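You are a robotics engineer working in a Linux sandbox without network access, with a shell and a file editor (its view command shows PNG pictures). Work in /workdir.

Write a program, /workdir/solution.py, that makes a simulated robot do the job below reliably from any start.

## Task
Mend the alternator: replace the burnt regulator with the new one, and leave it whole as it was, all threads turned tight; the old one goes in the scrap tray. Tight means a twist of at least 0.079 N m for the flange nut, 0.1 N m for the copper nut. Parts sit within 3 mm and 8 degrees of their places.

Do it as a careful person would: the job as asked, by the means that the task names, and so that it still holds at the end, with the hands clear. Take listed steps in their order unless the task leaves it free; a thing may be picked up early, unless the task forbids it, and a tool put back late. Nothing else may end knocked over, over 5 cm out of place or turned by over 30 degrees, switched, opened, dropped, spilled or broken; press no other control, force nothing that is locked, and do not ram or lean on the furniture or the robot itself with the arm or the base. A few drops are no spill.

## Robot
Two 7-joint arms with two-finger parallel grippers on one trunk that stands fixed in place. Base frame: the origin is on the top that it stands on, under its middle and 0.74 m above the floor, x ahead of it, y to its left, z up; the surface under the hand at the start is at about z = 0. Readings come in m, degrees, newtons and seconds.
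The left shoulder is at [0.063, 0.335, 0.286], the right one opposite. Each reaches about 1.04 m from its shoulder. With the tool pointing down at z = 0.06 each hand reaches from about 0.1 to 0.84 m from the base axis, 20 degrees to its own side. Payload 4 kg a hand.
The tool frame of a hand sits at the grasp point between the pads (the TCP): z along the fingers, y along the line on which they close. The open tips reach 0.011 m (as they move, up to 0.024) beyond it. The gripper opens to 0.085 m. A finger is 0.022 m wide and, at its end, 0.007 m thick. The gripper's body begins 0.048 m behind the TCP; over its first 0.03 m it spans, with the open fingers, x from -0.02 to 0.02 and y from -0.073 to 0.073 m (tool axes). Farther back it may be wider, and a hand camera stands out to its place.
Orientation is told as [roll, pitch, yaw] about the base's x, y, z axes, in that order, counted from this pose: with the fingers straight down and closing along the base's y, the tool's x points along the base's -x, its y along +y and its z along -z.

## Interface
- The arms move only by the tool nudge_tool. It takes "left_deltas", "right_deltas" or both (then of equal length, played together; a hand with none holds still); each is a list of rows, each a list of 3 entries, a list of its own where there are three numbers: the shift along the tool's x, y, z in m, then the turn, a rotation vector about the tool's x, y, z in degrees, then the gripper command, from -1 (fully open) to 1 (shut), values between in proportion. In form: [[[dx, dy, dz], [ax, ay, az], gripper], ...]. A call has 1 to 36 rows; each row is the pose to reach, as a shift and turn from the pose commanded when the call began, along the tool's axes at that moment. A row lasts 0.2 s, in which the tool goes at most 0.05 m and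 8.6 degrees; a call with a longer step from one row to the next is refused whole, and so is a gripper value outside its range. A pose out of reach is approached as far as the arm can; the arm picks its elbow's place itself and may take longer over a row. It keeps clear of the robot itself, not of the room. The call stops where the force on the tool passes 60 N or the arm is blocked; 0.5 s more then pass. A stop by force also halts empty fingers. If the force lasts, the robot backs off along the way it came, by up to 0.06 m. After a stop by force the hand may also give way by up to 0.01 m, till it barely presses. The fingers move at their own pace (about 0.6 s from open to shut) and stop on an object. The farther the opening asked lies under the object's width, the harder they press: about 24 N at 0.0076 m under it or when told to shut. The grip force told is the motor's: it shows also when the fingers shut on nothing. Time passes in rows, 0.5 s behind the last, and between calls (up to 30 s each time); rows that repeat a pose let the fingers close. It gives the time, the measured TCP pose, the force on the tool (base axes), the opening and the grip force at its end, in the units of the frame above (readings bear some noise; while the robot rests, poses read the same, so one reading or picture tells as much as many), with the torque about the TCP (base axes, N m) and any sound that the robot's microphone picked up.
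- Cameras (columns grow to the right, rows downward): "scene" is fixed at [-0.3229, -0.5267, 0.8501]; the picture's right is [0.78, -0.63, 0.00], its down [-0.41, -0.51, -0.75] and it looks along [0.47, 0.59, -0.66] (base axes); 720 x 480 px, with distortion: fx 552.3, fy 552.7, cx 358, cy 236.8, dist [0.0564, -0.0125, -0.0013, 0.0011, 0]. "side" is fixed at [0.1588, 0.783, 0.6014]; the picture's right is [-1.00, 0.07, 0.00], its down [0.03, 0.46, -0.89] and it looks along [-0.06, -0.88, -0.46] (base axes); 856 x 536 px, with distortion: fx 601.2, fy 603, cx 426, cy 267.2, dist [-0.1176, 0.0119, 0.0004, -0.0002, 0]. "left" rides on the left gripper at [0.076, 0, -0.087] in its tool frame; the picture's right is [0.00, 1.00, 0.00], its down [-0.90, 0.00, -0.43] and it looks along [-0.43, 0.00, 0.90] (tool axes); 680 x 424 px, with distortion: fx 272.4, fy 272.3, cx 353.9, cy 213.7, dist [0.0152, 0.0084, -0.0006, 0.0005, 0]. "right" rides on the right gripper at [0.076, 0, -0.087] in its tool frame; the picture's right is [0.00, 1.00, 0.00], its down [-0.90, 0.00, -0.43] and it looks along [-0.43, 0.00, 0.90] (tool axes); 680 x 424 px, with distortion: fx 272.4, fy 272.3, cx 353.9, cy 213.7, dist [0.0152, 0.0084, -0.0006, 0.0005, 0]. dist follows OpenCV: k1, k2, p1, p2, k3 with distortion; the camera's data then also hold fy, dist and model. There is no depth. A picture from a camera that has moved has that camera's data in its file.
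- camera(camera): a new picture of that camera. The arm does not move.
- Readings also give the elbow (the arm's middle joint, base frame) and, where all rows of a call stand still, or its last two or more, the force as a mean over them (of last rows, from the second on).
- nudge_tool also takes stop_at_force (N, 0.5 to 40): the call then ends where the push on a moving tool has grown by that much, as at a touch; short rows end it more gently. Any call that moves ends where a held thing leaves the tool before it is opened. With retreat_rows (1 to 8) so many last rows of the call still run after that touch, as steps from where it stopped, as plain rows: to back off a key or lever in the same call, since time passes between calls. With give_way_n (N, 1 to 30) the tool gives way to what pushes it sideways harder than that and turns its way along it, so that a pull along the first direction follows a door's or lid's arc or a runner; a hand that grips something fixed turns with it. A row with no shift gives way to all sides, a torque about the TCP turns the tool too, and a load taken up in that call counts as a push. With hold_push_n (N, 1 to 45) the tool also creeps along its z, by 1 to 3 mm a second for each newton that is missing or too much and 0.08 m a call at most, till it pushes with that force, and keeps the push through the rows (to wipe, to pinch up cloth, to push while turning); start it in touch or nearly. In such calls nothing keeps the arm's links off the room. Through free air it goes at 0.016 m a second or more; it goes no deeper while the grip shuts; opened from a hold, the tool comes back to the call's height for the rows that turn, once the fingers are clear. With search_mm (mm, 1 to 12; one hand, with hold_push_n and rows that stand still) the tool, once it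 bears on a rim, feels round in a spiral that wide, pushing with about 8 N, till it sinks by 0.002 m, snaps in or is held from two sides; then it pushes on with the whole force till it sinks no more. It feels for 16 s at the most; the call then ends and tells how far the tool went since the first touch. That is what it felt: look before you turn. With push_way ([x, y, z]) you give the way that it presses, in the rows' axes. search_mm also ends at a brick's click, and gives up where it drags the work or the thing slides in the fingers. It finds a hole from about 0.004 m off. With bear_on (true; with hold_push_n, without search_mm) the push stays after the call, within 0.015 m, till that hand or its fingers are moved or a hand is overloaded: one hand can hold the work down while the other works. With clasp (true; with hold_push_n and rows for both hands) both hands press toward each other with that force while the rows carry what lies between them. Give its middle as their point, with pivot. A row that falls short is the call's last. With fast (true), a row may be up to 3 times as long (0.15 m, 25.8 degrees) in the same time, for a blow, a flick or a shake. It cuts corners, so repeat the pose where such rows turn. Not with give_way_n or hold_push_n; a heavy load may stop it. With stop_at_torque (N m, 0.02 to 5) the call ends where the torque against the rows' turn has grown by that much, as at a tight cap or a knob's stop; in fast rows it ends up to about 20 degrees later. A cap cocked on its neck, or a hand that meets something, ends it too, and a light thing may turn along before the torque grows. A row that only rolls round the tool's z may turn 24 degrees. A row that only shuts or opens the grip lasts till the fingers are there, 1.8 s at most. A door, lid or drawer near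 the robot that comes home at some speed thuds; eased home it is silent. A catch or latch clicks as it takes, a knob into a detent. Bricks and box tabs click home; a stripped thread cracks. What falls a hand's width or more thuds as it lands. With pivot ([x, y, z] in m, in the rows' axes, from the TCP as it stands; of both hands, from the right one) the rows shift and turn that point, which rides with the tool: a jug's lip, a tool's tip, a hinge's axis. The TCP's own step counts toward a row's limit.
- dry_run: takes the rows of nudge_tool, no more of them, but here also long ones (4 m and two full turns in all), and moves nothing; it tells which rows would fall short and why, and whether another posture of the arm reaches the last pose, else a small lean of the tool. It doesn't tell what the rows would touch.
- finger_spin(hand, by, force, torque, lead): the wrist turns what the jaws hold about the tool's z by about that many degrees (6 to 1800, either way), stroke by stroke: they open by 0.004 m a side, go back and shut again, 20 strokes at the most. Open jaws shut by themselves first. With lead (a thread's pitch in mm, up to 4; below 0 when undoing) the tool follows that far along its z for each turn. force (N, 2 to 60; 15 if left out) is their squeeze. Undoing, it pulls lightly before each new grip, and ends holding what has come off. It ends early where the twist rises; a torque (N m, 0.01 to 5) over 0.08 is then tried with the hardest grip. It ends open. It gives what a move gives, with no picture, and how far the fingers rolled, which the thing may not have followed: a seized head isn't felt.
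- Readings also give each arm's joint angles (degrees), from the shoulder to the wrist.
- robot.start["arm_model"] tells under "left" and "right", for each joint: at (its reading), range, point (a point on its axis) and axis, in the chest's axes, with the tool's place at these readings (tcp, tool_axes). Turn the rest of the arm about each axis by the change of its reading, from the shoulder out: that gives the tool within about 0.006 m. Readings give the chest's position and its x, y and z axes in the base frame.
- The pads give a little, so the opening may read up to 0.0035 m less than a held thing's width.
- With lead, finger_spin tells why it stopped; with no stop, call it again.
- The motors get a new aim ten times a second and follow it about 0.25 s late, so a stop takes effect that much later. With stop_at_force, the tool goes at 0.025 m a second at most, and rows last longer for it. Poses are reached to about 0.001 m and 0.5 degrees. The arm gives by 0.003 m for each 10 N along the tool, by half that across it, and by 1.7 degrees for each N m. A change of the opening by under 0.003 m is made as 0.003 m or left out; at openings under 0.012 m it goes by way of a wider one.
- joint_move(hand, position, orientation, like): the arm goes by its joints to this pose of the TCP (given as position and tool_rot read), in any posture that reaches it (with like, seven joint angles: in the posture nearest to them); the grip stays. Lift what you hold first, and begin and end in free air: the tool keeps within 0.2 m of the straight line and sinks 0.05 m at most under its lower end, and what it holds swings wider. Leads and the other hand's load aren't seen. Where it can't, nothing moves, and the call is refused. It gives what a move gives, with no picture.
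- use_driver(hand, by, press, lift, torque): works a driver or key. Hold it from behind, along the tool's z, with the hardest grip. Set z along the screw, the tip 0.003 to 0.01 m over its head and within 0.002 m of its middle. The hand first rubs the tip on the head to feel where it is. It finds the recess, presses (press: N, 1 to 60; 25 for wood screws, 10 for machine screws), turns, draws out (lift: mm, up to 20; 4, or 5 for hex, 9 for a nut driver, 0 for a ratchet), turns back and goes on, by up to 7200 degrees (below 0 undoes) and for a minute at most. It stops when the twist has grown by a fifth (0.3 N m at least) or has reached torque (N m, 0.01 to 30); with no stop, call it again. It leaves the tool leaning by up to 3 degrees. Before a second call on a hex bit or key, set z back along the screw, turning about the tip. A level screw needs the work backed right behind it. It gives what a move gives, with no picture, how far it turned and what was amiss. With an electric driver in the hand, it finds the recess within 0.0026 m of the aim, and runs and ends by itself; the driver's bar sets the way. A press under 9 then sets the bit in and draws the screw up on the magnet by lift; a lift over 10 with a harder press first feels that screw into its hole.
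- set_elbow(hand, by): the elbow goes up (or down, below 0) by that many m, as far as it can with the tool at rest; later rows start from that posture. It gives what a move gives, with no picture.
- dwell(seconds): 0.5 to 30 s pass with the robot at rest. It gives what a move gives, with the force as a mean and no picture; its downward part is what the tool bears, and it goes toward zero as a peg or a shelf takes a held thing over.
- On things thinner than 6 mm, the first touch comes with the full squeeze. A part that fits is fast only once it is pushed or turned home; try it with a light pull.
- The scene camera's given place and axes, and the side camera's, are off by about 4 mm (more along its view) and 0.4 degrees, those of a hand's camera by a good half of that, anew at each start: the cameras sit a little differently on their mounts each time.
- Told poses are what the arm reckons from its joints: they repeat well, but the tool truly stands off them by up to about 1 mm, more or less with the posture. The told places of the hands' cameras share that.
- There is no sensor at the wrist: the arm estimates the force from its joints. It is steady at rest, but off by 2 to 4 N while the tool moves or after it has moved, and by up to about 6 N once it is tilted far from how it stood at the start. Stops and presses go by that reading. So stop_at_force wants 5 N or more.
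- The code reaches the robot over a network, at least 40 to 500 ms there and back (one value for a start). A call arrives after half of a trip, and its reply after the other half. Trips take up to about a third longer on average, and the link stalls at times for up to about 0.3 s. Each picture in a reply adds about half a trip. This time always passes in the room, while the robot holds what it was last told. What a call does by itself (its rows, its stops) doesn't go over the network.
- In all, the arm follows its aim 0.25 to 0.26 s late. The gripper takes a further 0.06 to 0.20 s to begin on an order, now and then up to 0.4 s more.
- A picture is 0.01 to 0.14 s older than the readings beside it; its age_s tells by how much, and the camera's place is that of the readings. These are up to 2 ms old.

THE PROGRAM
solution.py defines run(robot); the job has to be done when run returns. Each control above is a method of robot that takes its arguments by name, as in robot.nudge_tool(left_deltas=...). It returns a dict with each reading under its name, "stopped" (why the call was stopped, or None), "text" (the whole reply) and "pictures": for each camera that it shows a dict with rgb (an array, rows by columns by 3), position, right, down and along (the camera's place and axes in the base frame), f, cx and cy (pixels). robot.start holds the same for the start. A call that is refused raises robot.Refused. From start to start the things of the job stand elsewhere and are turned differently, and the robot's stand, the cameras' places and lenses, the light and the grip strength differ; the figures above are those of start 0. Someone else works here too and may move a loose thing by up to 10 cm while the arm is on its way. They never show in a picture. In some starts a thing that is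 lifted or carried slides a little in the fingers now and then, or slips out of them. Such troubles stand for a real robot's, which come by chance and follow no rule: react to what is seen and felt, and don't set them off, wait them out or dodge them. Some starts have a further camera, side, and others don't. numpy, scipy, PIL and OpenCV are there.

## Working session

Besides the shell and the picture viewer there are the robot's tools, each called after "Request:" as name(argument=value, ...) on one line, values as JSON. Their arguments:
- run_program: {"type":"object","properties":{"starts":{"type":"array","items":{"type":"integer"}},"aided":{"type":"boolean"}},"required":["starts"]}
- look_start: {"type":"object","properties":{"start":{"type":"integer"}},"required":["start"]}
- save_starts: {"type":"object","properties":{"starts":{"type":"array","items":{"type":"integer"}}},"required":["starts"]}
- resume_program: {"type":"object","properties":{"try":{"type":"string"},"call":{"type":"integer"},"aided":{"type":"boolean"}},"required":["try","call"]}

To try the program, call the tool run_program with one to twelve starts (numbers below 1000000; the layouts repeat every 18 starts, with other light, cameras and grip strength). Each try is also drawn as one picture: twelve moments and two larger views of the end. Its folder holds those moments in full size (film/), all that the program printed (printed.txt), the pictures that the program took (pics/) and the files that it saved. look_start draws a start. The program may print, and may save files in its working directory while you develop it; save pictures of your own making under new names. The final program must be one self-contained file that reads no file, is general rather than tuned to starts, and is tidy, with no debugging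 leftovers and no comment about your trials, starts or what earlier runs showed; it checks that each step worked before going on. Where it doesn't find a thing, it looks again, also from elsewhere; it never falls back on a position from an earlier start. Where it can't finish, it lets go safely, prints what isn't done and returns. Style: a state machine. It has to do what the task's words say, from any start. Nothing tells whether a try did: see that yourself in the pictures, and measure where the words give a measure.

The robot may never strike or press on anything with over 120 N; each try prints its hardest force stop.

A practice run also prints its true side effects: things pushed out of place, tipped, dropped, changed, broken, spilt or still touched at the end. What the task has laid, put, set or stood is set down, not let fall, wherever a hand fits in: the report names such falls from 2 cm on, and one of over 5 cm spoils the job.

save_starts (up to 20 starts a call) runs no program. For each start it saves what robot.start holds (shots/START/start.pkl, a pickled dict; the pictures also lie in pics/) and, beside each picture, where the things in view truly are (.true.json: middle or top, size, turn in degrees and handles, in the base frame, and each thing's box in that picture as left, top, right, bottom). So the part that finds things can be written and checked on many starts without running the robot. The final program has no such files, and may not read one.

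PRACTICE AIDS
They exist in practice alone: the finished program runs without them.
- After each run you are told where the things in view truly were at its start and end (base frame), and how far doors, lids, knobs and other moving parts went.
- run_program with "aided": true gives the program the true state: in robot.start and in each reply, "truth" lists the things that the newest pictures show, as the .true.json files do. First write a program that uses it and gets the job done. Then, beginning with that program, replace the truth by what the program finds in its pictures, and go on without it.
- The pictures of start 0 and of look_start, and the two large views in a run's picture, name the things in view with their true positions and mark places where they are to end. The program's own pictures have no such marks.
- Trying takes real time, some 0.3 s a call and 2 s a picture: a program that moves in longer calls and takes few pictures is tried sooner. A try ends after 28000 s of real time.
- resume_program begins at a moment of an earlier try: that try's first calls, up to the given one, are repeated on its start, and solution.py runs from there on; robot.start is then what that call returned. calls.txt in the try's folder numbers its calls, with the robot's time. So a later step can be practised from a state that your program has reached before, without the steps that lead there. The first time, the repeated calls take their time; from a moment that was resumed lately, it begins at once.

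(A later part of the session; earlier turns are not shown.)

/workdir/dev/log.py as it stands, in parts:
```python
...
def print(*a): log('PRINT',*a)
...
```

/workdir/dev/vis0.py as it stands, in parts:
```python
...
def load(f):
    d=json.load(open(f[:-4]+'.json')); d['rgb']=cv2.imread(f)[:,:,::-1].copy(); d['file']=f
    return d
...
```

```bash
cd /workdir; cat src/f_job.py
```

```text
# ---------------------------------------------------------------------------- the job

SURVEY_VIEWS = [frame(x, y, 380, -90) for x, y in ((330, 170), (305, -205), (120, -225), (170, 100))]
WORK_AREA = (-50, 520, -380, 380)
STROKE, HOVER = 240, 45
FEELERS = ((0, 0), (1.3, 0), (-1.3, 0), (0, 1.3), (0, -1.3), (2.6, 0), (-2.6, 0))
MOST_TROUBLES = 8


class State(enum.Enum):
    SURVEY, NEXT, TAKE_OFF, PICK_UP, PUT_ASIDE, SCRAP, FIT, TIGHTEN, SEARCH, BACK_OFF, INSPECT, DONE = range(12)


class Job:
    """The state machine. Each state is a method that does one step and names the next state."""

    def __init__(self, robot):
        self.left, self.right = Arm(robot, "left"), Arm(robot, "right")
        self.arm = self.right
        self.layers = [
            Part("copper nut", COPPER_NUT, frame(*TERMINAL, COVER_TOP + 12)),
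            Part("insulating bush", BUSH, frame(*TERMINAL, COVER_TOP)),
            *(Part("flange nut", FLANGE_NUT, frame(*stud, COVER_TOP)) for stud in STUDS),
            Part("alternator cover", COVER, frame(z=COVER_SEAT)),
            Part("slip ring guard", GUARD, frame(z=HUB_TOP))]
        self.burnt = Part("burnt regulator", REGULATOR, frame(STUDS[0][0], 0, HUB_TOP))
        self.new = Part("new regulator", REGULATOR, self.burnt.seat, Place.UNKNOWN)
        self.bench = Bench([*self.layers, self.burnt, self.new])
        self.part = self.grasp = self.grip = None
        self.felt = []

    def run(self):
        state, troubles = State.SURVEY, collections.Counter()
        while state is not State.DONE:
            try:
                state = self.step(state)
            except (Trouble, self.arm.robot.Refused) as trouble:
                print(f"{self.part.name if self.part else 'survey'}: {trouble}")
                troubles[self.part] += 1
                if troubles[self.part] > MOST_TROUBLES:
                    return self.give_up()
                state = State.BACK_OFF
        print("The alternator is mended.")

    def step(self, state):
        return getattr(self, state.name.lower())()

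    # ------------------------------------------------------------------------ states

    def survey(self):
        arm, bench = self.use(self.left), self.bench
        views = [self.view(pose) for pose in SURVEY_VIEWS]
        guess, score = search(views, cover_pattern(COVER_TOP), (50, 500, -350, 350), 8, POST_SOLIDS)
        if score < 0.4:
            raise Trouble("the alternator is not to be seen")
        close = [self.view(arm.with_wrist(at_height(guess, z), wrist) @ frame(x=-15))
                 for z, wrist in ((270, 0), (220, 120), (220, 0), (220, -120))]
        pose, share = calibrate(close, views[::3], guess)
        if share < 0.6:
            raise Trouble("the alternator is not seen well")
        bench.alternator = pose
        bench.leaflet, _ = search(views, LEAFLET_PATTERN, (250, 600, -350, 400), 10, bench.landmarks())
        bench.tray, _ = search(views, TRAY_PATTERN, WORK_AREA, 10, bench.landmarks())
        self.new.pose, _ = search(views, REGULATOR_PATTERN, WORK_AREA, 6, bench.landmarks())
        self.new.place = Place.TABLE
        bench.bare = bare_table(views, bench.CELLS, bench.landmarks())
        cover = self.layers[4]
        bench.kept_free = [COVER.bodies[0].moved(self.parking(cover, COVER.grasps[0]))]
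        return State.NEXT

    def next(self):
        if self.new.place is not Place.SEAT:
            for self.part in (*self.layers, self.burnt):
                if self.part.place is Place.SEAT:
                    return State.TAKE_OFF
            if self.burnt.place is not Place.TRAY:
                return State.PICK_UP
        for self.part in (self.new, *reversed(self.layers)):
            if self.part.place is not Place.SEAT:
                return State.PICK_UP
            if self.part.rise is not None:
                return State.TIGHTEN
        return State.INSPECT

    def take_off(self):
        part = self.part
        self.use(self.left)
        if part.kind.pitch:
            self.unscrew()
        else:
            self.grasp = self.best_grasp(self.left, part.kind.grasps, self.seat(part))
            self.take(self.seat(part))
        part.place = Place.HAND
        if not self.arm.feel(at_height(self.arm.aim, self.clear_height()), step=5, force=15):
            self.check_hold()
            raise Trouble("it does not come off")
        self.check_hold()
        self.check_grip()
        return State.SCRAP if part is self.burnt else State.PUT_ASIDE

    def pick_up(self):
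        part = self.part
        self.locate(part)
        self.take(part.pose)
        part.place = Place.HAND
        self.arm.go(raised(self.arm.aim, 20), step=10)
        self.check_hold()
        self.check_grip()
        if part is self.burnt:
            return State.SCRAP
        return State.FIT if self.grasp.fits and self.arm is self.left else State.PUT_ASIDE

    def put_aside(self):
        if self.part.kind is COVER:
            self.bench.kept_free = []
        self.set_down(self.parking(self.part, self.grasp), Place.TABLE)
        return State.NEXT

    def scrap(self):
        arm, bench = self.arm, self.bench
        middle = raised(bench.tray, TRAY_FLOOR)
        poses = [middle @ frame(yaw=yaw) @ frame(x=6) for yaw in range(0, 360, 15)]
        obstacles = bench.obstacles()
        self.set_down(max(poses, key=lambda pose: self.merit(arm, pose, self.grasp, obstacles)), Place.TRAY)
        return State.NEXT

    def fit(self):
        arm, part, kind = self.arm, self.part, self.part.kind
        seat = self.seat(part)
        if kind.symmetry < 360:
            seat = arm.with_wrist(seat, STROKE / 2 if kind.pitch else 0) @ frame(yaw=-yaw_of(self.grip))
        self.carry(raised(seat @ self.grip, kind.travel))
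        self.check_grip()
        for feeler in FEELERS:
            goal = raised(seat, kind.thread) @ self.grip @ frame(*feeler)
            arm.go(at_height(goal, self.clear_height()), step=10)
            arm.go(at_height(goal, self.clear_height()))
            arm.feel(raised(goal, -1))
            self.check_hold()
            if arm.pose[2, 3] < goal[2, 3] + 2:
                break
            arm.go(at_height(arm.aim, self.clear_height()), step=5)
        else:
            raise Trouble("it does not go on")
        part.place = Place.SEAT
        if kind.pitch:
            part.rise = kind.thread
            return State.TIGHTEN
        self.let_go()
        self.confirm(part)
        return State.NEXT

    def tighten(self):
        arm, part, kind = self.arm, self.part, self.part.kind
        if arm.jaws != SHUT:
            self.take_nut(STROKE / 2)
        while part.rise > 1.3 * kind.pitch:
            self.stroke(-STROKE)
            self.regrip_nut(STROKE if part.rise > 1.3 * kind.pitch else STROKE / 2)
        for _ in range(5):
            if arm.spin(360, kind.pitch, 0.12):
                break
        part.rise = 0.0
        self.regrip_nut(60 * round(1 - arm.wrist / 60))
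        self.find_flats()
        flats = arm.opening
        for _ in range(24):
            arm.roll(-5)
            if arm.opening > flats + 0.6:
                break
        else:
            raise Trouble("it does not get tight")
        part.rise = None
        self.let_go()
        self.confirm(part)
        return State.NEXT

    def back_off(self):
        part = self.part
        if part is not None and part.place is Place.HAND:
            if self.holds():
                return State.PUT_ASIDE
            part.place = Place.UNKNOWN
        if part is None:
            return State.SURVEY
        self.let_go()
        return State.SEARCH if part.place is Place.UNKNOWN else State.NEXT

    def inspect(self):
        self.view(self.arm.with_wrist(at_height(self.bench.alternator, 230), 0) @ frame(x=-15))
        self.arm.go(raised(self.arm.aim, 120))
        return State.DONE

    def give_up(self):
        print("Not done")

    # ------------------------------------------------------------------------ handling

    def seat(self, part):
        return self.bench.alternator @ part.seat

    def clear_height(self):
        """The hand's height at which what it holds is clear of the studs."""
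        return (self.seat(self.part) @ self.grip)[2, 3] + self.part.kind.travel

    def view(self, pose):
        self.travel(pose, self.arm.jaws)
        return self.arm.look()

    def travel(self, goal, jaws, load=()):
        self.arm.jaws = jaws
        if not self.arm.play(self.bench.way(self.arm, goal, load)):
            raise Trouble(f"the arm has not got there ({self.arm.stopped})")

    def carry(self, goal):
        self.travel(goal, SHUT, [apply(inverse(self.grip), self.part.kind.skin)])
        self.check_hold()

    def holds(self):
        return self.arm.jaws == SHUT and self.arm.opening > self.grasp.width - 3

    def check_hold(self):
        if not self.holds():
            raise Dropped("it has slipped out of the fingers")

    def use(self, arm):
        """Lets this arm do the work, with the other out of its way."""
        if arm is not self.arm:
            self.travel(self.arm.with_wrist(frame(300, 520 * self.arm.sign, 420), -35 * self.arm.sign), WIDE)
            self.arm = arm
        return arm

    def merit(self, arm, pose, grasp, obstacles):
        """How good it is to hold a part so at this pose; below zero it cannot be done."""
        hand = pose @ grasp.pose
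        room = self.bench.room(arm, hand, grasp.opening, obstacles)
        return -1 if room < 1.5 else 4 + min(room, 12) - abs(arm.wrist_at(hand)) / 50

    def best_grasp(self, arm, grasps, pose):
        """The best of these grasps for the part at this pose, or None."""
        part = self.part
        obstacles = self.bench.obstacles(but=part, alternator=part.place is not Place.SEAT)
        round_seat = self.bench.landmarks(alternator=False)

        def worth(grasp):
            here = self.merit(arm, pose, grasp, obstacles)
            if here < 0 or not grasp.fits or arm is self.right or part.kind.symmetry < 360:
                return here
            there = self.merit(arm, self.seat(part), grasp, round_seat)
            return 20 + here + 2 * there if there >= 0 else -1

        best = max(grasps, key=worth)
        return best if worth(best) >= 0 else None

    def choose_grasp(self):
        """Settles which arm takes the part up, and how."""
        upright = self.part.kind.grasps
        leaning = [[grasp.leaning(side * by) for grasp in upright for side in (-1, 1)] for by in (15, 30)]
        for grasps, arm in itertools.product((upright, *leaning), (self.left, self.right)):
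            if grasp := self.best_grasp(arm, grasps, self.part.pose):
                self.use(arm)
                self.grasp = grasp
                return
        raise Trouble("no hand can get at it")

    def parking(self, part, grasp):
        """A pose on the table at which the part can be set down and taken up again."""
        obstacles = self.bench.obstacles(but=part)
        again = grasp if grasp.fits else part.kind.grasps[0]
        near = part.pose if part is self.new else self.seat(part)
        for least in (12, 6):
            for poses in self.bench.spots(self.left, part, near):
                merits = [min(self.merit(arm, pose, one, obstacles)
                              for arm, one in {(self.arm, grasp), (self.left, again)}) for pose in poses]
                if max(merits) >= least:
                    return poses[np.argmax(merits)]
        raise Trouble("there is no room for it on the table")

    def take(self, pose):
        """Comes down on the part at this pose and shuts the fingers on it."""
        arm, grasp = self.arm, self.grasp
        hand = pose @ grasp.pose
        self.travel(raised(hand, 30), grasp.opening)
        if not arm.feel(hand, step=5):
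            raise Trouble("the fingers have met something")
        arm.set_jaws(SHUT)
        if self.part.kind.pitch:
            self.find_flats()
        if abs(arm.opening - grasp.width) > 2:
            raise Trouble("the fingers have not taken it")
        self.note_grip(pose)

    def note_grip(self, pose):
        """Notes how the part at this pose sits in the fingers, which have centred it between them."""
        x, _, z = (inverse(pose @ self.grasp.pose) @ self.arm.pose)[:3, 3]
        self.grip = self.grasp.pose @ frame(x, 0, z)

    def set_down(self, pose, place):
        arm, part = self.arm, self.part
        hand = pose @ self.grip
        self.carry(raised(hand, 15))
        arm.feel(raised(hand, -0.7), force=6)
        self.check_hold()
        part.pose, part.place = at_height(arm.pose @ inverse(self.grip), pose[2, 3]), place
        self.let_go()
        self.confirm(part)

    def let_go(self):
        self.arm.set_jaws(self.grasp.opening if self.grasp else WIDE)
        self.arm.go(self.arm.under_ceiling(raised(self.arm.aim, HOVER)), step=15)
        if abs(self.arm.wrist) > WRIST_LIMIT + 5:
            self.arm.roll(math.copysign(WRIST_LIMIT, self.arm.wrist) - self.arm.wrist)

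    # ------------------------------------------------------------------------ nuts

    def nut_pose(self):
        return raised(self.seat(self.part), self.part.rise or 0)

    def regrip_nut(self, turn):
        place = (self.nut_pose() @ self.grasp.pose)[:3, 3]
        if not self.arm.regrip(turn, self.grasp.opening, frame(*place, yaw_of(self.arm.aim))):
            raise Trouble(f"the wrist has been stopped ({self.arm.stopped})")

    def feel_stud(self):
        """Mends the alternator's place by where the jaws are drawn when they hold a nut on its stud."""
        across = self.arm.pose[:2, 1]
        self.felt.append((across, across @ (self.arm.pose[:2, 3] - self.bench.alternator[:2, :2] @ self.part.seat[:2, 3])))
        ways, places = map(np.array, zip(*self.felt))
        alternator = self.bench.alternator
        alternator[:2, 3] += np.linalg.solve(ways.T @ ways + 0.5 * np.eye(2), ways.T @ (places - ways @ alternator[:2, 3]))

    def take_nut(self, wrist):
        nut = self.nut_pose()
        self.grasp = min(self.part.kind.grasps,
                         key=lambda grasp: abs(self.arm.wrist_at(nut @ grasp.pose) - wrist))
        self.take(nut)

    def find_flats(self):
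        """Regrips until the jaws lie on two flats."""
        arm, grasp = self.arm, self.grasp
        turn = math.copysign(17, -arm.wrist_at(arm.aim))
        for _ in range(5):
            if arm.opening < grasp.width + 0.55:
                return
            if arm.opening > 1.16 * grasp.width + 0.6:
                arm.set_jaws(grasp.opening)
                arm.go(raised(arm.aim, 1.5), touching=True)
                arm.set_jaws(SHUT)
            else:
                arm.regrip(turn, grasp.opening)
        raise Trouble("the jaws do not find its flats")

    def stroke(self, turn):
        part = self.part
        rise = min((part.rise or 0) + part.kind.pitch * turn / 360, part.kind.thread + 0.7)
        if not self.arm.roll(turn, rise - (part.rise or 0)):
            raise Trouble(f"the turn has been stopped ({self.arm.stopped})")
        part.rise = rise

    def comes_free(self):
        """Tries with a light pull whether the nut is off its thread."""
        arm, before = self.arm, self.arm.aim
        height = arm.pose[2, 3]
        arm.go(raised(before, 3), touching=True)
        if arm.pose[2, 3] > height + 1.6:
            return True
        arm.go(before, touching=True)
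        return False

    def unscrew(self):
        part = self.part
        self.take_nut(-STROKE / 2)
        self.grip = self.grasp.pose
        for _ in range(16):
            self.stroke(STROKE)
            if part.rise > part.kind.thread - 1.2 * part.kind.pitch and self.comes_free():
                return
            self.feel_stud()
            self.regrip_nut(-STROKE)
            self.feel_stud()
        raise Trouble("it does not come off its thread")


def run(robot):
    Job(robot).run()
```

```bash
cd /workdir; cat dev/log.py dev/aid.py dev/h.py dev/b.sh dev/sum.sh
```

```text
# dev logging
import json as _json, pickle as _pickle, time as _time, traceback as _tb
_LOG=open('log.txt','w'); _PICS=[]; _J=[None]
np.set_printoptions(precision=1,suppress=True,linewidth=200)
def log(*a): _print(*a,file=_LOG,flush=True)
_print=print
def print(*a): log('PRINT',*a)
def P4(p): return np.r_[p[:3,3],yaw_of(p)]
def tpose(t):
    c=1000*np.array(t.get('centre',t.get('top'))); dx={'new regulator':6.4,'burnt regulator':6.4,'slip ring guard':2.5}.get(t['name'],0)
    return frame(c[0],c[1],1000*t.get('foot_top_z',[c[2]/1000])[0],t['yaw']+90)@frame(dx)
def truth_of(r,name,near):
    ts=[t for t in (r.get('truth') or []) if t['name']==name]
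    return min(ts,key=lambda t:np.linalg.norm(1000*np.array(t['centre'])-near[:3,3])) if ts else None
class Spy:
    def __init__(s,robot): s.r=robot; s.start=robot.start; s.Refused=robot.Refused; s.last=robot.start; s.n=0; s.clock=0
    def __getattr__(s,name):
        def call(**kw):
            r=getattr(s.r,name)(**kw); s.n+=1; j=_J[0]; s.clock=r.get('clock',s.clock)
            if name!='dry_run': s.last=r
            if name in('nudge_tool','finger_spin'):
                h='right' if 'right_deltas' in kw or kw.get('hand')=='right' else 'left'
                pose=motion(1000*np.array(r[h+'_position']),Rotation.from_euler('xyz',r[h+'_tool_rot'],degrees=True).as_rotvec(degrees=True))@frame(yaw=180)
                t=j.part and truth_of(r,j.part.name,pose); x=''
                if t: x='T %s tilt %s'%(P4(inverse(pose)@tpose(t)) if apart(pose,tpose(t))<40 else 'abs %s'%P4(tpose(t)),t['tilt'])
                extra=[l for l in r['text'].split('\n') if any(w in l for w in('sound','heard','rolled','thud','crack','click','short'))]
                log(f"  {s.n} [{r['clock']:.0f}] {h[0]} {len(kw.get(h+'_deltas',[]))} {P4(pose)} w={1000*r[h+'_width']:.1f} gf={r[h+'_grasp_force']} F={r[h+'_contact_force']} Tz={r[h+'_torque'][2]} q7={r[h+'_joint angles'][6]:.0f} {x} {r['stopped'] or ''} {extra or ''}")
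            elif name=='dry_run' and 'every row is in reach' not in r: log('  dry',r['text'][:200])
            return r
        return call
_look=Arm.look
def look(self):
    p=_look(self); j=_J[0]; p.n=self.robot.n
    _PICS.append(dict(n=p.n,side=self.side,hand=p.hand,opening=p.opening,error=self.mount_error,part=j.part and j.part.name,place=j.part and j.part.place.name,state=j.state,
                      grip=j.grip,pose=j.part and j.part.pose,seat=j.part and j.part.seat,alt=j.bench.alternator,leaflet=j.bench.leaflet,tray=j.bench.tray,truth=self.robot.last.get('truth')))
    _pickle.dump(_PICS,open('pics.pkl','wb')); log('  %d pic'%p.n); return p
Arm.look=look
_step=Job.step
def step(self,state):
    self.state=state.name
    if state is not State.NEXT: log('STATE',state.name,self.part and self.part.name,'call',self.arm.robot.n,'t',round(self.arm.robot.clock),'cpu',round(_time.process_time()))
    s=_step(self,state)
    if state is State.SURVEY: log('SURVEY',P4(self.bench.alternator),P4(self.bench.leaflet),P4(self.bench.tray),self.new.pose is not None and P4(self.new.pose),self.arm.mount_error[:3,3])
    return s
Job.step=step
def run(robot):
    j=_J[0]=DevJob(Spy(robot))
    try: j.run()
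    except Exception: log(_tb.format_exc()); _print('CRASH',_tb.format_exc()[-300:])
    log('END t',j.arm.robot.clock); _print('end',j.state,j.part and j.part.name,round(j.arm.robot.clock))
DevJob=Job

class DevJob(Job):
    def truth(s,part,near):
        s.arm.look(); t=truth_of(s.arm.robot.last,part.name,near)
        if t: log('    truth',part.name,P4(tpose(t)),t['tilt'],t['foot_top_z'],'exp',P4(near))
        return t
    def check_grip(s): s.truth(s.part,s.arm.pose@inverse(s.grip))
    def confirm(s,part): s.truth(part,s.seat(part) if part.place is Place.SEAT else part.pose)
    def locate(s,part):
        for _ in range(4):
            s.choose_grasp()
            s.travel(raised(part.pose@s.grasp.pose,HOVER),s.grasp.opening)
            t=s.truth(part,part.pose)
            if not t: part.place=Place.UNKNOWN; raise Trouble('not there')
            p=tpose(t); d=apart(p,part.pose)
            if d>2.5 or part is s.new: part.pose=p
            if d>8: log('MOVED',part.name,d)
            else: return
    def search(s):
        part=s.part; s.use(s.left); ts=[]
        for pose in [s.arm.under_ceiling(at_height(s.arm.aim,280))]+SURVEY_VIEWS:
            s.travel(pose,WIDE); s.arm.look()
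            ts+=[t for t in s.arm.robot.last['truth'] if t['name']==part.name and not any(o is not part and o.name==part.name and o.place in(Place.SEAT,Place.TABLE) and apart(tpose(t),s.seat(o) if o.place is Place.SEAT else o.pose)<4 for o in s.bench.parts)]
        log('SEARCH',ts[-1:] )
        if not ts: raise SystemError('lost')
        t=ts[-1]; part.pose=tpose(t)
        if apart(part.pose,s.seat(part))<4 and t['tilt']<8: part.place=Place.SEAT; part.rise=part.kind.thread if part.kind.pitch else None; return State.NEXT
        s.travel(raised(s.arm.with_wrist(part.pose,0),max(80,240-part.pose[2,3]) if part.pose[2,3]>50 else 90)@frame(-30),WIDE); s.arm.look()
        if t['tilt']>8: raise SystemError('tilted')
        part.place=Place.TABLE; return State.NEXT
import json,glob,os,sys,time
for f in sorted(glob.glob('/workdir/src/[a-z]_*.py')): exec(compile(open(f).read(),f,'exec'))
np.set_printoptions(precision=2,suppress=True,linewidth=160)
class FakeArm:
    def __init__(s): s.mount_error=np.eye(4)
def rd(f):
    d=json.load(open(f[:-4]+'.json')); d['rgb']=cv2.imread(f)[:,:,::-1].copy(); return d
def pic(f,arm,hand,opening):
    arm.pose=hand; arm.opening=opening; p=Picture(rd(f),arm); p.file=f; return p
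def handpose(p,rpy): return motion(1000*np.array(p),Rotation.from_euler('xyz',rpy,degrees=True).as_rotvec(degrees=True))@frame(yaw=180)
def oldpics(run,arm):
    import re
    L=[l for l in open(run+'/log.txt') if ' p=[' in l]; fs=sorted(glob.glob(run+'/pics/*_left.png'))[1:]
    out=[]
    for l,f in zip(L,fs):
        m=re.search(r'p=(\[.*?\]).*rot=(\[.*?\]).* w=(\S+)',l); out.append(pic(f,arm,handpose(eval(m[1]),eval(m[2])),1000*float(m[3])))
    return out
def bgr(p,g=0.8): return (np.clip(p.tone*0.8,0,1)**g*255).astype(np.uint8)[...,::-1].copy()
def overlay(p,shape,pose,half=60,sc=4,txt='',size=None):
    P,uv,n=shown_edges(p,shape,pose,p.clear()); c=np.round(p.project(apply(pose,[np.mean(shape.points,0)]))[0])
    M=np.array([[sc,0,sc*(half-c[0])],[0,sc,sc*(half-c[1])]],float)
    im=cv2.warpAffine(bgr(p),M,(int(2*half*sc),)*2,flags=cv2.INTER_CUBIC)
    for u in uv@M[:,:2].T+M[:,2]: cv2.circle(im,(int(round(u[0])),int(round(u[1]))),1 if sc>2 else 0,(0,255,0),-1)
    cv2.putText(im,txt,(3,12),0,.4,(0,255,255)); return im
def grid(ims,cols,out='tmp/a.png'):
    h=max(i.shape[0] for i in ims); w=max(i.shape[1] for i in ims); M=np.zeros(((len(ims)+cols-1)//cols*h,cols*w,3),np.uint8)
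    for k,i in enumerate(ims): M[k//cols*h:k//cols*h+i.shape[0],k%cols*w:k%cols*w+i.shape[1]]=i
    cv2.imwrite(out,M)
def tpose(t):
    c=1000*np.array(t.get('centre',t.get('top'))); dx={'new regulator':6.4,'burnt regulator':6.4,'slip ring guard':2.5}.get(t['name'],0)
    return frame(c[0],c[1],1000*t.get('foot_top_z',[0])[0],t['yaw']+90)@frame(dx)
def err(a,b,m=360): return np.r_[(a-b)[:3,3],(yaw_of(a)-yaw_of(b)+m/2)%m-m/2].round(1)
#!/bin/bash
# build: b.sh [tails...]
cd /workdir; cat src/[a-z]_*.py "$@" > solution.py; python3 -c "import ast;ast.parse(open('solution.py').read())"
#!/bin/bash
# sum.sh NNN : notable events of each try
for r in /workdir/runs/$1_*; do echo "== ${r##*_} gf=$(grep -o 'gf=[0-9.]*' $r/log.txt | cut -c4- | sort -n | tail -1) $(grep '^END' $r/log.txt)"; awk '/^STATE/{s=$0} /^(PRINT|MOVED|SEARCH|Traceback|[A-Za-z]*Error|NOTE)|thud|crack|left the|slip.* out/{if($0!~/is mended/)print "  " substr(s,7,45) " :: " substr($0,1,170)}' $r/log.txt | head -${2:-6}; done
```

```bash
cd /workdir; for s in 37 46 51; do head -5 runs/016_start$s/log.txt; head -5 runs/016_start$s/calls.txt; done; grep -n -B6 -A3 -m1 "PRINT" runs/016_start42/log.txt | cut -c1-400; grep -m3 -n "out of rea" runs/016_start42/calls.txt | cut -c1-700; ls shots | head -60; ls runs
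```

```text
STATE SURVEY None call 0 t 0 cpu 1
  2 [6] r 28 [ 299.6 -519.9  420.    -3.6] w=85.1 gf=0.1 F=[0.0, 0.4, -0.9] Tz=-0.08 q7=34   
PRINT survey: there is no clear way for the arm
STATE BACK_OFF None call 2 t 6 cpu 1
STATE SURVEY None call 2 t 6 cpu 1
1 0.1 s dry_run
2 6.3 s nudge_tool
STATE SURVEY None call 0 t 0 cpu 0
  2 [6] r 28 [ 299.9 -520.2  419.2   -3.3] w=85.1 gf=0.1 F=[-0.3, 1.4, 0.5] Tz=0.03 q7=34   
PRINT survey: there is no clear way for the arm
STATE BACK_OFF None call 2 t 6 cpu 1
STATE SURVEY None call 2 t 6 cpu 1
1 0.2 s dry_run
2 6.4 s nudge_tool
STATE SURVEY None call 0 t 0 cpu 0
  2 [7] r 28 [ 299.8 -519.7  420.1   -3.3] w=85.2 gf=0.1 F=[-0.1, 1.5, -0.4] Tz=-0.12 q7=34   
PRINT survey: there is no clear way for the arm
STATE BACK_OFF None call 2 t 7 cpu 1
STATE SURVEY None call 2 t 7 cpu 1
1 0.2 s dry_run
2 6.6 s nudge_tool
55-  61 [163] l 4 [276.  180.3  70.5 -30. ] w=27.2 gf=0.1 F=[0.0, -0.2, 0.2] Tz=0.11 q7=-69 T [  0.1  -0.4 -70.5 150. ] tilt 0  
56-  62 pic
57-    truth copper nut [276. 180.   0. 120.] 0 [0.0, 0.009] exp [275.8 180.    0.  120. ]
58-STATE TAKE_OFF insulating bush call 62 t 163 cpu 13
59-  64 [167] l 11 [235.   50.  217.2 -60.1] w=35.2 gf=0.0 F=[-1.6, 0.4, 0.5] Tz=0.04 q7=-37 T [ -0.2  -0.1 -56.2  60.1] tilt 0  
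60-  65 [168] l 8 [236.5  50.9 205.3 -60.1] w=35.2 gf=0.1 F=[-0.7, 0.6, 0.5] Tz=0.11 q7=-36 T [ -0.1  -1.8 -44.3  60.1] tilt 0  ['left hand out of reach, approached as far as the arm can: row 4 (row 4: joint 1 at its end (1 is at the shoulder); short by 0.005 m and 0.0 degrees)']
61:PRINT insulating bush: the fingers have met something
62-STATE BACK_OFF insulating bush call 65 t 168 cpu 13
63-  66 [169] l 1 [236.5  50.9 205.3 -60.1] w=35.2 gf=0.0 F=[-0.7, 0.4, 0.6] Tz=0.12 q7=-36 T [ -0.1  -1.8 -44.3  60.1] tilt 0  
64-  67 [171] l 4 [236.   51.5 250.7 -60.1] w=35.2 gf=0.1 F=[-1.1, -0.2, -1.2] Tz=-0.01 q7=-32 T [  0.3  -1.8 -89.7  60.1] tilt 0  
0
1
10
11
12
13
14
15
16
17
2
3
4
5
6
7
8
9
002_start0
003_start0
004_start0
005_start0
006_start0
007_start0
008_start0
008_start1
008_start14
008_start16
008_start2
008_start7
009_start0
010_start0
011_start0
012_start0
013_start18
013_start19
013_start20
013_start21
013_start22
013_start23
013_start24
013_start25
013_start26
013_start33
013_start34
013_start35
014_start36
014_start38
014_start41
014_start43
014_start48
014_start52
015_start38
015_start52
016_start37
016_start39
016_start40
016_start42
016_start44
016_start45
016_start46
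016_start47
016_start49
016_start50
016_start51
016_start53
```

```bash
cd /workdir; python3 - <<'E'
import pickle,numpy as np
np.set_printoptions(precision=3,suppress=True,linewidth=200)
for s in range(18):
    d=pickle.load(open(f'shots/{s}/start.pkl','rb'))
    print(s,d['left_position'],d['left_tool_rot'],d['left_joint angles'],d['right_position'],d['right_tool_rot'],list(d['pictures']))
d=pickle.load(open(f'shots/0/start.pkl','rb'))
print(d['arm_model']['left'])
E
cat runs/016_start37/printed.txt | head -30; cat runs/016_start37/pics/000_left.json; ls runs/016_start37 runs/016_start37/pics
```

```text
0 [0.3484, 0.1414, 0.4582] [0.0, 0.0, 0.1] [29.2, 5.2, -4.4, 73.3, 0.4, 101.6, 146.5] [0.3423, -0.1559, 0.4265] [0.0, 0.0, 0.1] ['scene', 'right', 'left', 'side']
1 [0.2732, 0.2586, 0.4727] [-0.1, 0.1, 0.1] [68.4, -15.2, 33.2, 86.3, 8.5, 106.4, 146.2] [0.4595, 0.0089, 0.3971] [0.1, 0.0, 0.1] ['scene', 'right', 'left', 'side']
2 [0.3928, 0.4387, 0.4097] [0.0, -0.1, 0.0] [21.1, 5.0, 44.4, 83.7, -3.5, 92.6, -157.0] [0.3729, 0.051, 0.4447] [0.0, 0.0, 0.0] ['scene', 'right', 'left', 'side']
3 [0.2709, 0.2614, 0.4716] [-0.1, -0.2, -0.1] [77.6, -17.9, 37.1, 87.0, 11.2, 107.0, 141.5] [0.3756, -0.0226, 0.347] [0.0, 0.0, 0.0] ['scene', 'right', 'left', 'side']
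4 [0.4394, 0.4238, 0.4072] [0.1, 0.1, 0.1] [3.1, 10.6, 21.9, 76.8, -3.8, 93.4, -161.9] [0.3736, -0.0432, 0.4443] [0.0, 0.1, 0.1] ['scene', 'right', 'left', 'side']
5 [0.3704, 0.0671, 0.3931] [-0.1, -0.1, -0.1] [40.4, 12.6, 0.4, 76.3, -0.1, 91.0, 140.1] [0.3349, -0.1706, 0.4451] [0.0, -0.1, 0.0] ['scene', 'right', 'left', 'side']
6 [0.3563, 0.1206, 0.3945] [0.0, 0.0, 0.0] [11.6, 8.2, -28.0, 82.6, 3.8, 90.2, 140.7] [0.3338, -0.174, 0.4413] [0.1, 0.0, 0.0] ['scene', 'right', 'left', 'side']
7 [0.2904, 0.2393, 0.4451] [0.0, 0.0, -0.1] [85.6, -16.0, 44.6, 90.0, 11.4, 101.4, 140.2] [0.4576, -0.0372, 0.3844] [0.1, 0.0, 0.1] ['scene', 'right', 'left', 'side']
8 [0.3012, 0.2247, 0.4638] [0.0, 0.0, -0.1] [54.6, -7.5, 25.7, 84.0, 3.3, 102.8, 151.8] [0.3707, -0.0613, 0.4519] [0.1, -0.1, 0.1] ['scene', 'right', 'left', 'side']
9 [0.3269, 0.1852, 0.4381] [0.0, -0.1, -0.2] [24.6, -1.1, -3.5, 83.6, 0.0, 97.4, 152.1] [0.3526, -0.1301, 0.3875] [0.0, 0.0, 0.0] ['scene', 'right', 'left', 'side']
10 [0.4407, 0.3185, 0.368] [0.0, -0.1, 0.1] [129.2, -46.0, 69.7, 86.7, 44.9, 106.7, 128.7] [0.3748, -0.0311, 0.347] [0.0, 0.0, 0.0] ['scene', 'right', 'left', 'side']
11 [0.2766, 0.2553, 0.4455] [0.0, 0.0, 0.0] [59.3, -14.0, 28.1, 91.4, 6.7, 101.0, 149.3] [0.3687, -0.0755, 0.4114] [0.1, -0.1, 0.0] ['scene', 'right', 'left', 'side']
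12 [0.3732, 0.0444, 0.4686] [0.0, -0.1, -0.1] [39.3, 17.1, -4.7, 56.4, 1.5, 106.5, 136.7] [0.2918, -0.2374, 0.4683] [0.0, 0.1, 0.0] ['scene', 'right', 'left', 'side']
13 [0.3463, 0.1471, 0.4615] [0.0, 0.0, 0.0] [27.2, 4.6, -5.8, 73.4, 0.5, 102.1, 147.1] [0.3521, -0.1343, 0.4288] [0.0, -0.1, 0.0] ['scene', 'right', 'left', 'side']
14 [0.2819, 0.2487, 0.4316] [0.1, 0.1, -0.1] [52.7, -12.3, 24.0, 93.3, 5.0, 98.0, 151.5] [0.4557, -0.0618, 0.4238] [0.0, 0.0, 0.0] ['scene', 'right', 'left', 'side']
15 [0.3553, 0.2922, 0.3824] [0.0, 0.0, 0.0] [-69.5, 21.8, -103.9, 93.4, 21.2, 91.9, 145.3] [0.3759, -0.0182, 0.4519] [0.1, 0.0, 0.0] ['scene', 'right', 'left', 'side']
16 [0.4415, 0.3744, 0.4169] [0.0, -0.1, 0.0] [32.4, 11.7, 51.1, 77.0, -9.1, 95.5, -162.8] [0.4595, -0.0192, 0.3773] [0.0, 0.0, 0.0] ['scene', 'right', 'left', 'side']
17 [0.3565, 0.1201, 0.4024] [0.0, 0.0, 0.0] [14.8, 8.0, -24.2, 81.1, 3.3, 91.6, 141.3] [0.323, -0.193, 0.4559] [0.0, 0.0, -0.1] ['scene', 'right', 'left', 'side']
{'at': [29.16, 5.17, -4.35, 73.32, 0.4, 101.56, 146.54], 'range': [[-175.0, 175.0], [-126.0, 126.0], [-175.0, 175.0], [2.0, 145.0], [-175.0, 175.0], [-117.0, 117.0], [-175.0, 175.0]], 'point': [[0.06, 0.33, -0.1283], [0.0626, 0.3347, 0.0], [0.0823, 0.331, 0.2096], [0.0953, 0.3165, 0.4191], [0.2623, 0.1987, 0.4608], [0.3488, 0.1414, 0.482], [0.3487, 0.1413, 0.3145]], 'axis': [[0.0, 0.0, -1.0], [0.4872, 0.8733, 0.0], [0.0787, -0.0439, 0.9959], [0.5518, 0.834, -0.0068], [0.8179, -0.5395, 0.1998], [0.5506, 0.8348, -0.0001], [-0.0005, 0.0003, -1.0]], 'slides': [False, False, False, False, False, False, False], 'tcp': [0.3486, 0.1413, 0.1725], 'tool_axes': [[-1.0, -0.0008, 0.0005], [-0.0008, 1.0, 0.0003], [-0.0005, 0.0003, -1.0]]}
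end SURVEY None 6
{"position": [0.3092, 0.3845, 0.495], "right": [-0.0009, 1.0, 0.0021], "down": [0.9023, -0.0, 0.4312], "along": [0.4312, 0.0023, -0.9023], "f": 272.4, "cx": 353.9, "cy": 213.7, "fy": 272.3, "dist": [0.0152, 0.0084, -0.0006, 0.0005, 0], "model": "radial", "age_s": 0.047}runs/016_start37:
calls.txt
film
film.png
log.txt
pics
printed.txt
solution.py

runs/016_start37/pics:
000_left.json
000_left.png
000_right.json
000_right.png
000_scene.json
000_scene.png
000_side.json
000_side.png
```

```bash
cd /workdir; sed -n 1,60p runs/016_start42/log.txt | cut -c1-150 | grep -v truth | head -70; cat > solution.py <<'E'
import numpy as np
def run(robot):
    def show(t,r): print(t,r['left_position'],r['left_tool_rot'],r['left_joint angles'],r['left_elbow'],r.get('stopped'))
    show('start',robot.start)
    r=robot.nudge_tool(left_deltas=[[[0,0,-0.03*k],[0,0,0],0] for k in (1,2,3,4)]); show('up',r)
    r=robot.set_elbow(hand='left',by=-0.03); show('elbow',r); print(r['text'][:300])
    r=robot.nudge_tool(left_deltas=[[[0,0,0.02*k],[0,0,0],0] for k in (1,2,3,4)]); show('down',r)
    r=robot.nudge_tool(left_deltas=[[[0,0,-0.02*k],[0,0,0],0] for k in (1,2,3,4)]); show('up',r)
    j=list(r['left_joint angles']); like=[40,10,-20,j[3],0,j[5],j[6]]
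    r=robot.joint_move(hand='left',position=r['left_position'],orientation=r['left_tool_rot'],like=like); show('jm',r); print(r['text'][:600])
    r=robot.nudge_tool(left_deltas=[[[0,0,0.02*k],[0,0,0],0] for k in (1,2,3,4,5,6)]); show('down',r)
E
```

```text
STATE SURVEY None call 0 t 0 cpu 0
  2 [6] r 28 [ 299.9 -520.1  419.9   -3.2] w=85.1 gf=0.1 F=[-0.1, -1.0, -1.4] Tz=-0.06 q7=32   
  4 [10] l 16 [329.6 170.2 380.7 -89.8] w=85.1 gf=0.1 F=[-1.2, 0.0, 0.5] Tz=0.18 q7=60   
  5 pic
  7 [14] l 14 [ 304.2 -204.6  379.2  -89.8] w=85.1 gf=0.0 F=[-0.7, 0.0, 0.5] Tz=0.05 q7=21   
  8 pic
  10 [17] l 9 [ 119.6 -224.9  380.   -90.2] w=85.1 gf=0.0 F=[-1.3, -0.4, -0.2] Tz=0.09 q7=2   
  11 pic
  13 [21] l 13 [170.  100.4 380.2 -90.2] w=85.1 gf=0.0 F=[-0.6, 0.2, 0.5] Tz=0.2 q7=28   
  14 pic
  16 [24] l 9 [194.   31.9 270.2 -65.7] w=85.1 gf=0.0 F=[-0.7, 0.0, 0.8] Tz=0.06 q7=-2   
  17 pic
  19 [29] l 20 [191.3   7.2 219.9  54.2] w=85.1 gf=0.1 F=[-0.2, 0.3, 0.6] Tz=0.03 q7=-122   
  20 pic
  22 [34] l 20 [194.4  31.6 220.6 -65.9] w=85.1 gf=0.0 F=[-1.1, -0.7, 0.4] Tz=0.12 q7=-4   
  23 pic
  25 [39] l 19 [214.9  16.1 220.3 174.1] w=85.1 gf=0.0 F=[-0.4, 0.6, 1.0] Tz=0.07 q7=111   
  26 pic
SURVEY [200.3  21.    0.   -0.1] [452.5  77.5   0.  -10. ] [ 230.  -195.     0.     1.5] [  91.  -107.     0.    32.5] [-0.5  1.4 -5.2]
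STATE TAKE_OFF copper nut call 26 t 39 cpu 13
  28 [53] l 8 [ 235.    50.7  229.8 -150.2] w=27.2 gf=0.0 F=[-0.9, 0.1, 1.0] Tz=0.09 q7=86 T [  0.1   0.6 -56.8 150.2] tilt 0  
  29 [56] l 8 [ 234.7   51.2  199.1 -150.2] w=27.2 gf=0.1 F=[-0.7, 0.1, 0.0] Tz=0.22 q7=84 T [  0.2   1.2 -26.1 150.2] tilt 0  
  30 [57] l 1 [ 234.9   50.4  199.2 -150.2] w=12.8 gf=37.5 F=[0.8, -2.3, 0.9] Tz=0.21 q7=84 T [  0.    0.4 -26.2 150.2] tilt 0  
  31 [61] l 11 [234.9  49.7 200.   89.9] w=12.8 gf=37.6 F=[0.3, -4.0, 0.3] Tz=0.07 q7=-93 T [  0.5  -0.1 -26.  150.1] tilt 0  
  32 [66] l 14 [ 235.2   50.1  200.3 -150.2] w=12.8 gf=38.1 F=[0.4, -2.6, 0.5] Tz=0.09 q7=53 T [  0.3  -0.1 -26.3  30.2] tilt 0  
  33 [70] l 11 [235.   49.8 201.6  90.3] w=12.8 gf=38.0 F=[0.9, -3.0, 0.2] Tz=-0.09 q7=-94 T [  0.4   0.1 -26.6  29.7] tilt 0  
  34 [76] l 14 [ 234.9   50.1  201.6 -149.9] w=12.8 gf=37.4 F=[-1.7, 0.9, 1.1] Tz=0.06 q7=53 T [ -0.1   0.  -26.6 -90.1] tilt 0  
  35 [80] l 11 [235.   50.1 202.2  90.3] w=12.8 gf=37.7 F=[-0.5, 3.4, 1.5] Tz=0.09 q7=-94 T [ -0.1   0.  -27.2 -90.3] tilt 0  
  36 [85] l 14 [ 235.5   50.5  201.8 -150.3] w=12.8 gf=37.7 F=[0.5, 0.6, 0.3] Tz=-0.04 q7=64 T [  0.7   0.1 -26.8 150.3] tilt 0  
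  37 [89] l 11 [235.   49.4 202.6  90.3] w=12.8 gf=38.4 F=[-1.1, -1.2, 0.9] Tz=0.07 q7=-97 T [  0.7   0.  -26.6 149.7] tilt 0  
  38 [94] l 14 [ 235.6   50.4  202.2 -150.3] w=12.8 gf=37.5 F=[0.2, 0.8, -0.3] Tz=-0.02 q7=50 T [  0.7   0.1 -26.2  30.3] tilt 0  
  39 [98] l 11 [234.9  49.4 203.2  89.8] w=12.8 gf=37.5 F=[-0.5, -1.2, 0.1] Tz=0.17 q7=-97 T [  0.6  -0.1 -26.2  30.2] tilt 0  
  40 [104] l 14 [ 235.4   50.2  203.5 -150.3] w=12.8 gf=38.0 F=[-1.2, 1.8, -0.1] Tz=0.09 q7=50 T [  0.4  -0.1 -26.5 -89.7] tilt 0  
  41 [108] l 11 [234.9  49.5 204.1  90.1] w=12.8 gf=38.0 F=[-2.0, -1.9, 0.4] Tz=0.05 q7=-97 T [  0.5  -0.1 -26.1 -90.1] tilt 0  
  42 [113] l 14 [ 234.9   50.   204.5 -150.1] w=12.8 gf=38.1 F=[-2.6, 2.5, 3.3] Tz=-0.01 q7=50 T [ -0.1   0.  -26.5 150.1] tilt 0  
  43 [117] l 11 [235.2  49.9 205.5  90. ] w=12.8 gf=37.6 F=[0.4, 1.7, 1.2] Tz=0.12 q7=-97 T [  0.1   0.3 -26.5 150. ] tilt 0  
  44 [123] l 14 [ 235.1   50.   205.1 -150.3] w=12.8 gf=37.5 F=[-0.3, 0.2, 1.0] Tz=0.04 q7=50 T [  0.1  -0.1 -26.1  30.3] tilt 0  
  45 [126] l 11 [235.2  49.9 205.9  90.3] w=12.8 gf=38.1 F=[1.1, 2.6, 0.0] Tz=0.02 q7=-98 T [  0.1   0.2 -25.9  29.7] tilt 0  
  46 [128] l 2 [235.2  49.8 206.   90.3] w=12.8 gf=37.6 F=[2.5, 1.2, -8.0] Tz=0.04 q7=-98 T [  0.2   0.2 -26.   29.7] tilt 0  
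  47 [129] l 2 [235.2  49.8 205.9  90.3] w=12.8 gf=37.5 F=[1.0, 2.4, 0.0] Tz=0.05 q7=-98 T [  0.2   0.2 -25.9  29.7] tilt 0  
  48 [134] l 14 [ 235.5   50.2  205.4 -150. ] w=12.8 gf=37.6 F=[-0.2, 0.4, 0.5] Tz=0.15 q7=51 T [  0.5  -0.1 -25.4 -90. ] tilt 0  
  49 [138] l 11 [235.   49.6 206.5  90.1] w=12.8 gf=37.7 F=[0.7, 1.7, -0.3] Tz=-0.04 q7=-98 T [  0.4   0.  -26.5 -90.1] tilt 0  
  50 [139] l 2 [235.   49.6 206.5  89.9] w=12.8 gf=38.4 F=[-0.2, -2.1, -8.8] Tz=-0.03 q7=-98 T [  0.4   0.1 -26.5 -89.9] tilt 0  
  51 [140] l 2 [235.   49.6 206.5  89.8] w=12.8 gf=38.4 F=[-2.3, -1.4, -0.3] Tz=-0.03 q7=-98 T [  0.4   0.1 -26.5 -89.8] tilt 0  
  52 [146] l 14 [ 235.1   50.1  206.8 -150.2] w=12.8 gf=37.5 F=[-1.5, 0.7, 0.1] Tz=0.02 q7=64 T [  0.2   0.1 -26.8 150.2] tilt 0  
  53 [150] l 11 [235.   49.9 207.9  90. ] w=12.8 gf=38.1 F=[-1.3, -0.3, 0.0] Tz=0.06 q7=-95 T [  0.1   0.1 -26.9 150. ] tilt 0  
  54 [151] l 2 [235.2  49.6 210.6  89.9] w=12.8 gf=37.8 F=[-0.4, 0.0, -0.7] Tz=0.07 q7=-95 T [  0.4   0.3 -26.6 150.1] tilt 0  
  55 [152] l 3 [235.   50.  219.1  89.9] w=12.8 gf=37.7 F=[-0.5, 1.0, 0.2] Tz=0.02 q7=-96 T [ -0.    0.1 -26.1 150.1] tilt 0  
  56 pic
STATE PUT_ASIDE copper nut call 56 t 152 cpu 13
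  58 [158] l 23 [275.9 181.   41.2 -30. ] w=12.8 gf=37.8 F=[-0.6, -1.2, 0.2] Tz=0.17 q7=-72 T [  0.2   0.  -26.2 150. ] tilt 0  
  59 [160] l 7 [275.9 180.   26.3 -30. ] w=12.8 gf=37.4 F=[-1.3, 1.6, 4.3] Tz=0.16 q7=-81 T [  0.2   0.1 -26.3 150. ] tilt 0  
  60 [162] l 1 [275.7 179.9  26.3 -30. ] w=27.2 gf=0.2 F=[-0.4, 0.2, 0.2] Tz=0.14 q7=-81 T [  0.3   0.2 -26.3 150. ] tilt 0  
  61 [163] l 4 [276.  180.3  70.5 -30. ] w=27.2 gf=0.1 F=[0.0, -0.2, 0.2] Tz=0.11 q7=-69 T [  0.1  -0.4 -70.5 150. ] tilt 0  
  62 pic
STATE TAKE_OFF insulating bush call 62 t 163 cpu 13
  64 [167] l 11 [235.   50.  217.2 -60.1] w=35.2 gf=0.0 F=[-1.6, 0.4, 0.5] Tz=0.04 q7=-37 T [ -0.2  -0.1 -56.2  60.1] tilt 0  
  65 [168] l 8 [236.5  50.9 205.3 -60.1] w=35.2 gf=0.1 F=[-0.7, 0.6, 0.5] Tz=0.11 q7=-36 T [ -0.1  -1.8 -44.3  60.1] tilt 0  ['left hand out of reach,
```

Request:
resume_program(try="016_start42", call=64)

```text
start 42: the program ran to its end; ended at 182 s after 6 calls; force stops 0; side effects: none; picture: runs/017_start42/film.png
truly, at the start (base frame, m): new regulator middle [0.085, -0.112, 0.012], turned -59.0 degrees; slip ring guard middle [0.198, 0.02, 0.146], turned -90.0 degrees; alternator cover middle [0.2, 0.02, 0.153], turned -90.0 degrees; insulating bush middle [0.235, 0.05, 0.167], turned -90.0 degrees; flange nut middle [0.174, 0.06, 0.165], turned -90.0 degrees; flange nut middle [0.174, -0.02, 0.165], turned -90.0 degrees; copper nut middle [0.235, 0.05, 0.177], turned -90.0 degrees; burnt regulator middle [0.167, 0.02, 0.146], turned -90.0 degrees; scrap top [0.23, -0.198, 0.004], turned -89.0 degrees; alternator leaflet middle [0.452, 0.077, 0.133], turned -99.0 degrees; scrap tray middle [0.23, -0.198, 0.015], turned -89.0 degrees
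truly, at the end (base frame, m): new regulator middle [0.085, -0.112, 0.012], turned -59.0 degrees; slip ring guard middle [0.198, 0.02, 0.146], turned -90.0 degrees; alternator cover middle [0.2, 0.02, 0.153], turned -90.0 degrees; insulating bush middle [0.235, 0.05, 0.167], turned -90.0 degrees; flange nut middle [0.174, 0.06, 0.165], turned -90.0 degrees; flange nut middle [0.174, -0.02, 0.165], turned -90.0 degrees; copper nut middle [0.276, 0.18, 0.005], turned 30.0 degrees; burnt regulator middle [0.167, 0.02, 0.146], turned -90.0 degrees; scrap top [0.23, -0.198, 0.004], turned -89.0 degrees; alternator leaflet middle [0.452, 0.077, 0.133], turned -99.0 degrees; scrap tray middle [0.23, -0.198, 0.015], turned -89.0 degrees; clear lid middle [0.24, -0.545, 0.032], turned -90.0 degrees; grey relay middle [0.105, -0.55, 0.026], turned -90.0 degrees; black relay middle [0.105, -0.61, 0.026], turned -90.0 degrees
start [0.2348, 0.05, 0.217] [-0.1, 0.2, 119.9] [174.6, -31.8, 92.2, 116.1, 35.1, 66.7, -37.3] [0.2761, 0.338, 0.6472] None
up [0.2347, 0.0503, 0.3378] [0.0, 0.4, 119.9] [165.3, -26.5, 78.6, 99.8, 26.2, 85.8, -29.7] [0.239, 0.366, 0.6648] None
elbow [0.2345, 0.0503, 0.3376] [-0.1, 0.2, 119.9] [169.8, -33.7, 73.7, 99.7, 32.4, 90.7, -38.5] [0.2869, 0.361, 0.6389] None
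clock: 169.4
left_position: [0.2345, 0.0503, 0.3376]
left_tool_rot: [-0.1, 0.2, 119.9]
left_contact_force: [0.1, 0.5, 0.3]
left_torque: [-0.07, -0.13, 0.07]
left_width: 0.0419
left_grasp_force: 0.0
left_joint angles: [169.8, -33.7, 73.7, 99.7, 32.4, 90.7, -38.5]
left_elbow: [0.2869, 0.361, 0.6389]
r
down [0.2346, 0.0501, 0.2569] [-0.1, 0.1, 119.9] [173.0, -37.7, 80.5, 111.2, 38.0, 78.9, -43.4] [0.3119, 0.35, 0.623] None
up [0.2347, 0.0501, 0.3376] [0.0, 0.3, 119.9] [169.6, -33.7, 73.6, 99.7, 32.3, 90.6, -38.5] [0.2862, 0.3622, 0.639] None
jm [0.2344, 0.0497, 0.338] [0.0, 0.1, 119.7] [9.7, 6.5, -53.2, 96.7, 5.3, 79.4, -3.4] [0.103, 0.3311, 0.7038] None
clock: 180.3
left_position: [0.2344, 0.0497, 0.338]
left_tool_rot: [0.0, 0.1, 119.7]
left_contact_force: [-1.0, -0.5, -0.4]
left_torque: [0.0, -0.34, 0.0]
left_width: 0.0419
left_grasp_force: 0.1
left_joint angles: [9.7, 6.5, -53.2, 96.7, 5.3, 79.4, -3.4]
left_elbow: [0.103, 0.3311, 0.7038]
right_position: [0.2999, -0.5201, 0.4201]
right_tool_rot: [-0.1, 0.1, 176.9]
right_contact_force: [1.1, 0.5, -1.4]
right_torque: [-0.29, 0.06, -0.02]
right_width: 0.0851
right_grasp_force: 0.1
right_joint angles: [16.1, -3.7, 51.5, 88.1, 2.8, 94.3, 32.4]
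right_elbow: [0.0409, -0.344, 0.706]
chest position: 
down [0.2351, 0.0495, 0.2175] [0.0, 0.1, 119.6] [15.3, 15.8, -52.0, 113.0, 14.6, 57.9, -13.7] [0.1679, 0.3093, 0.6922] None
```

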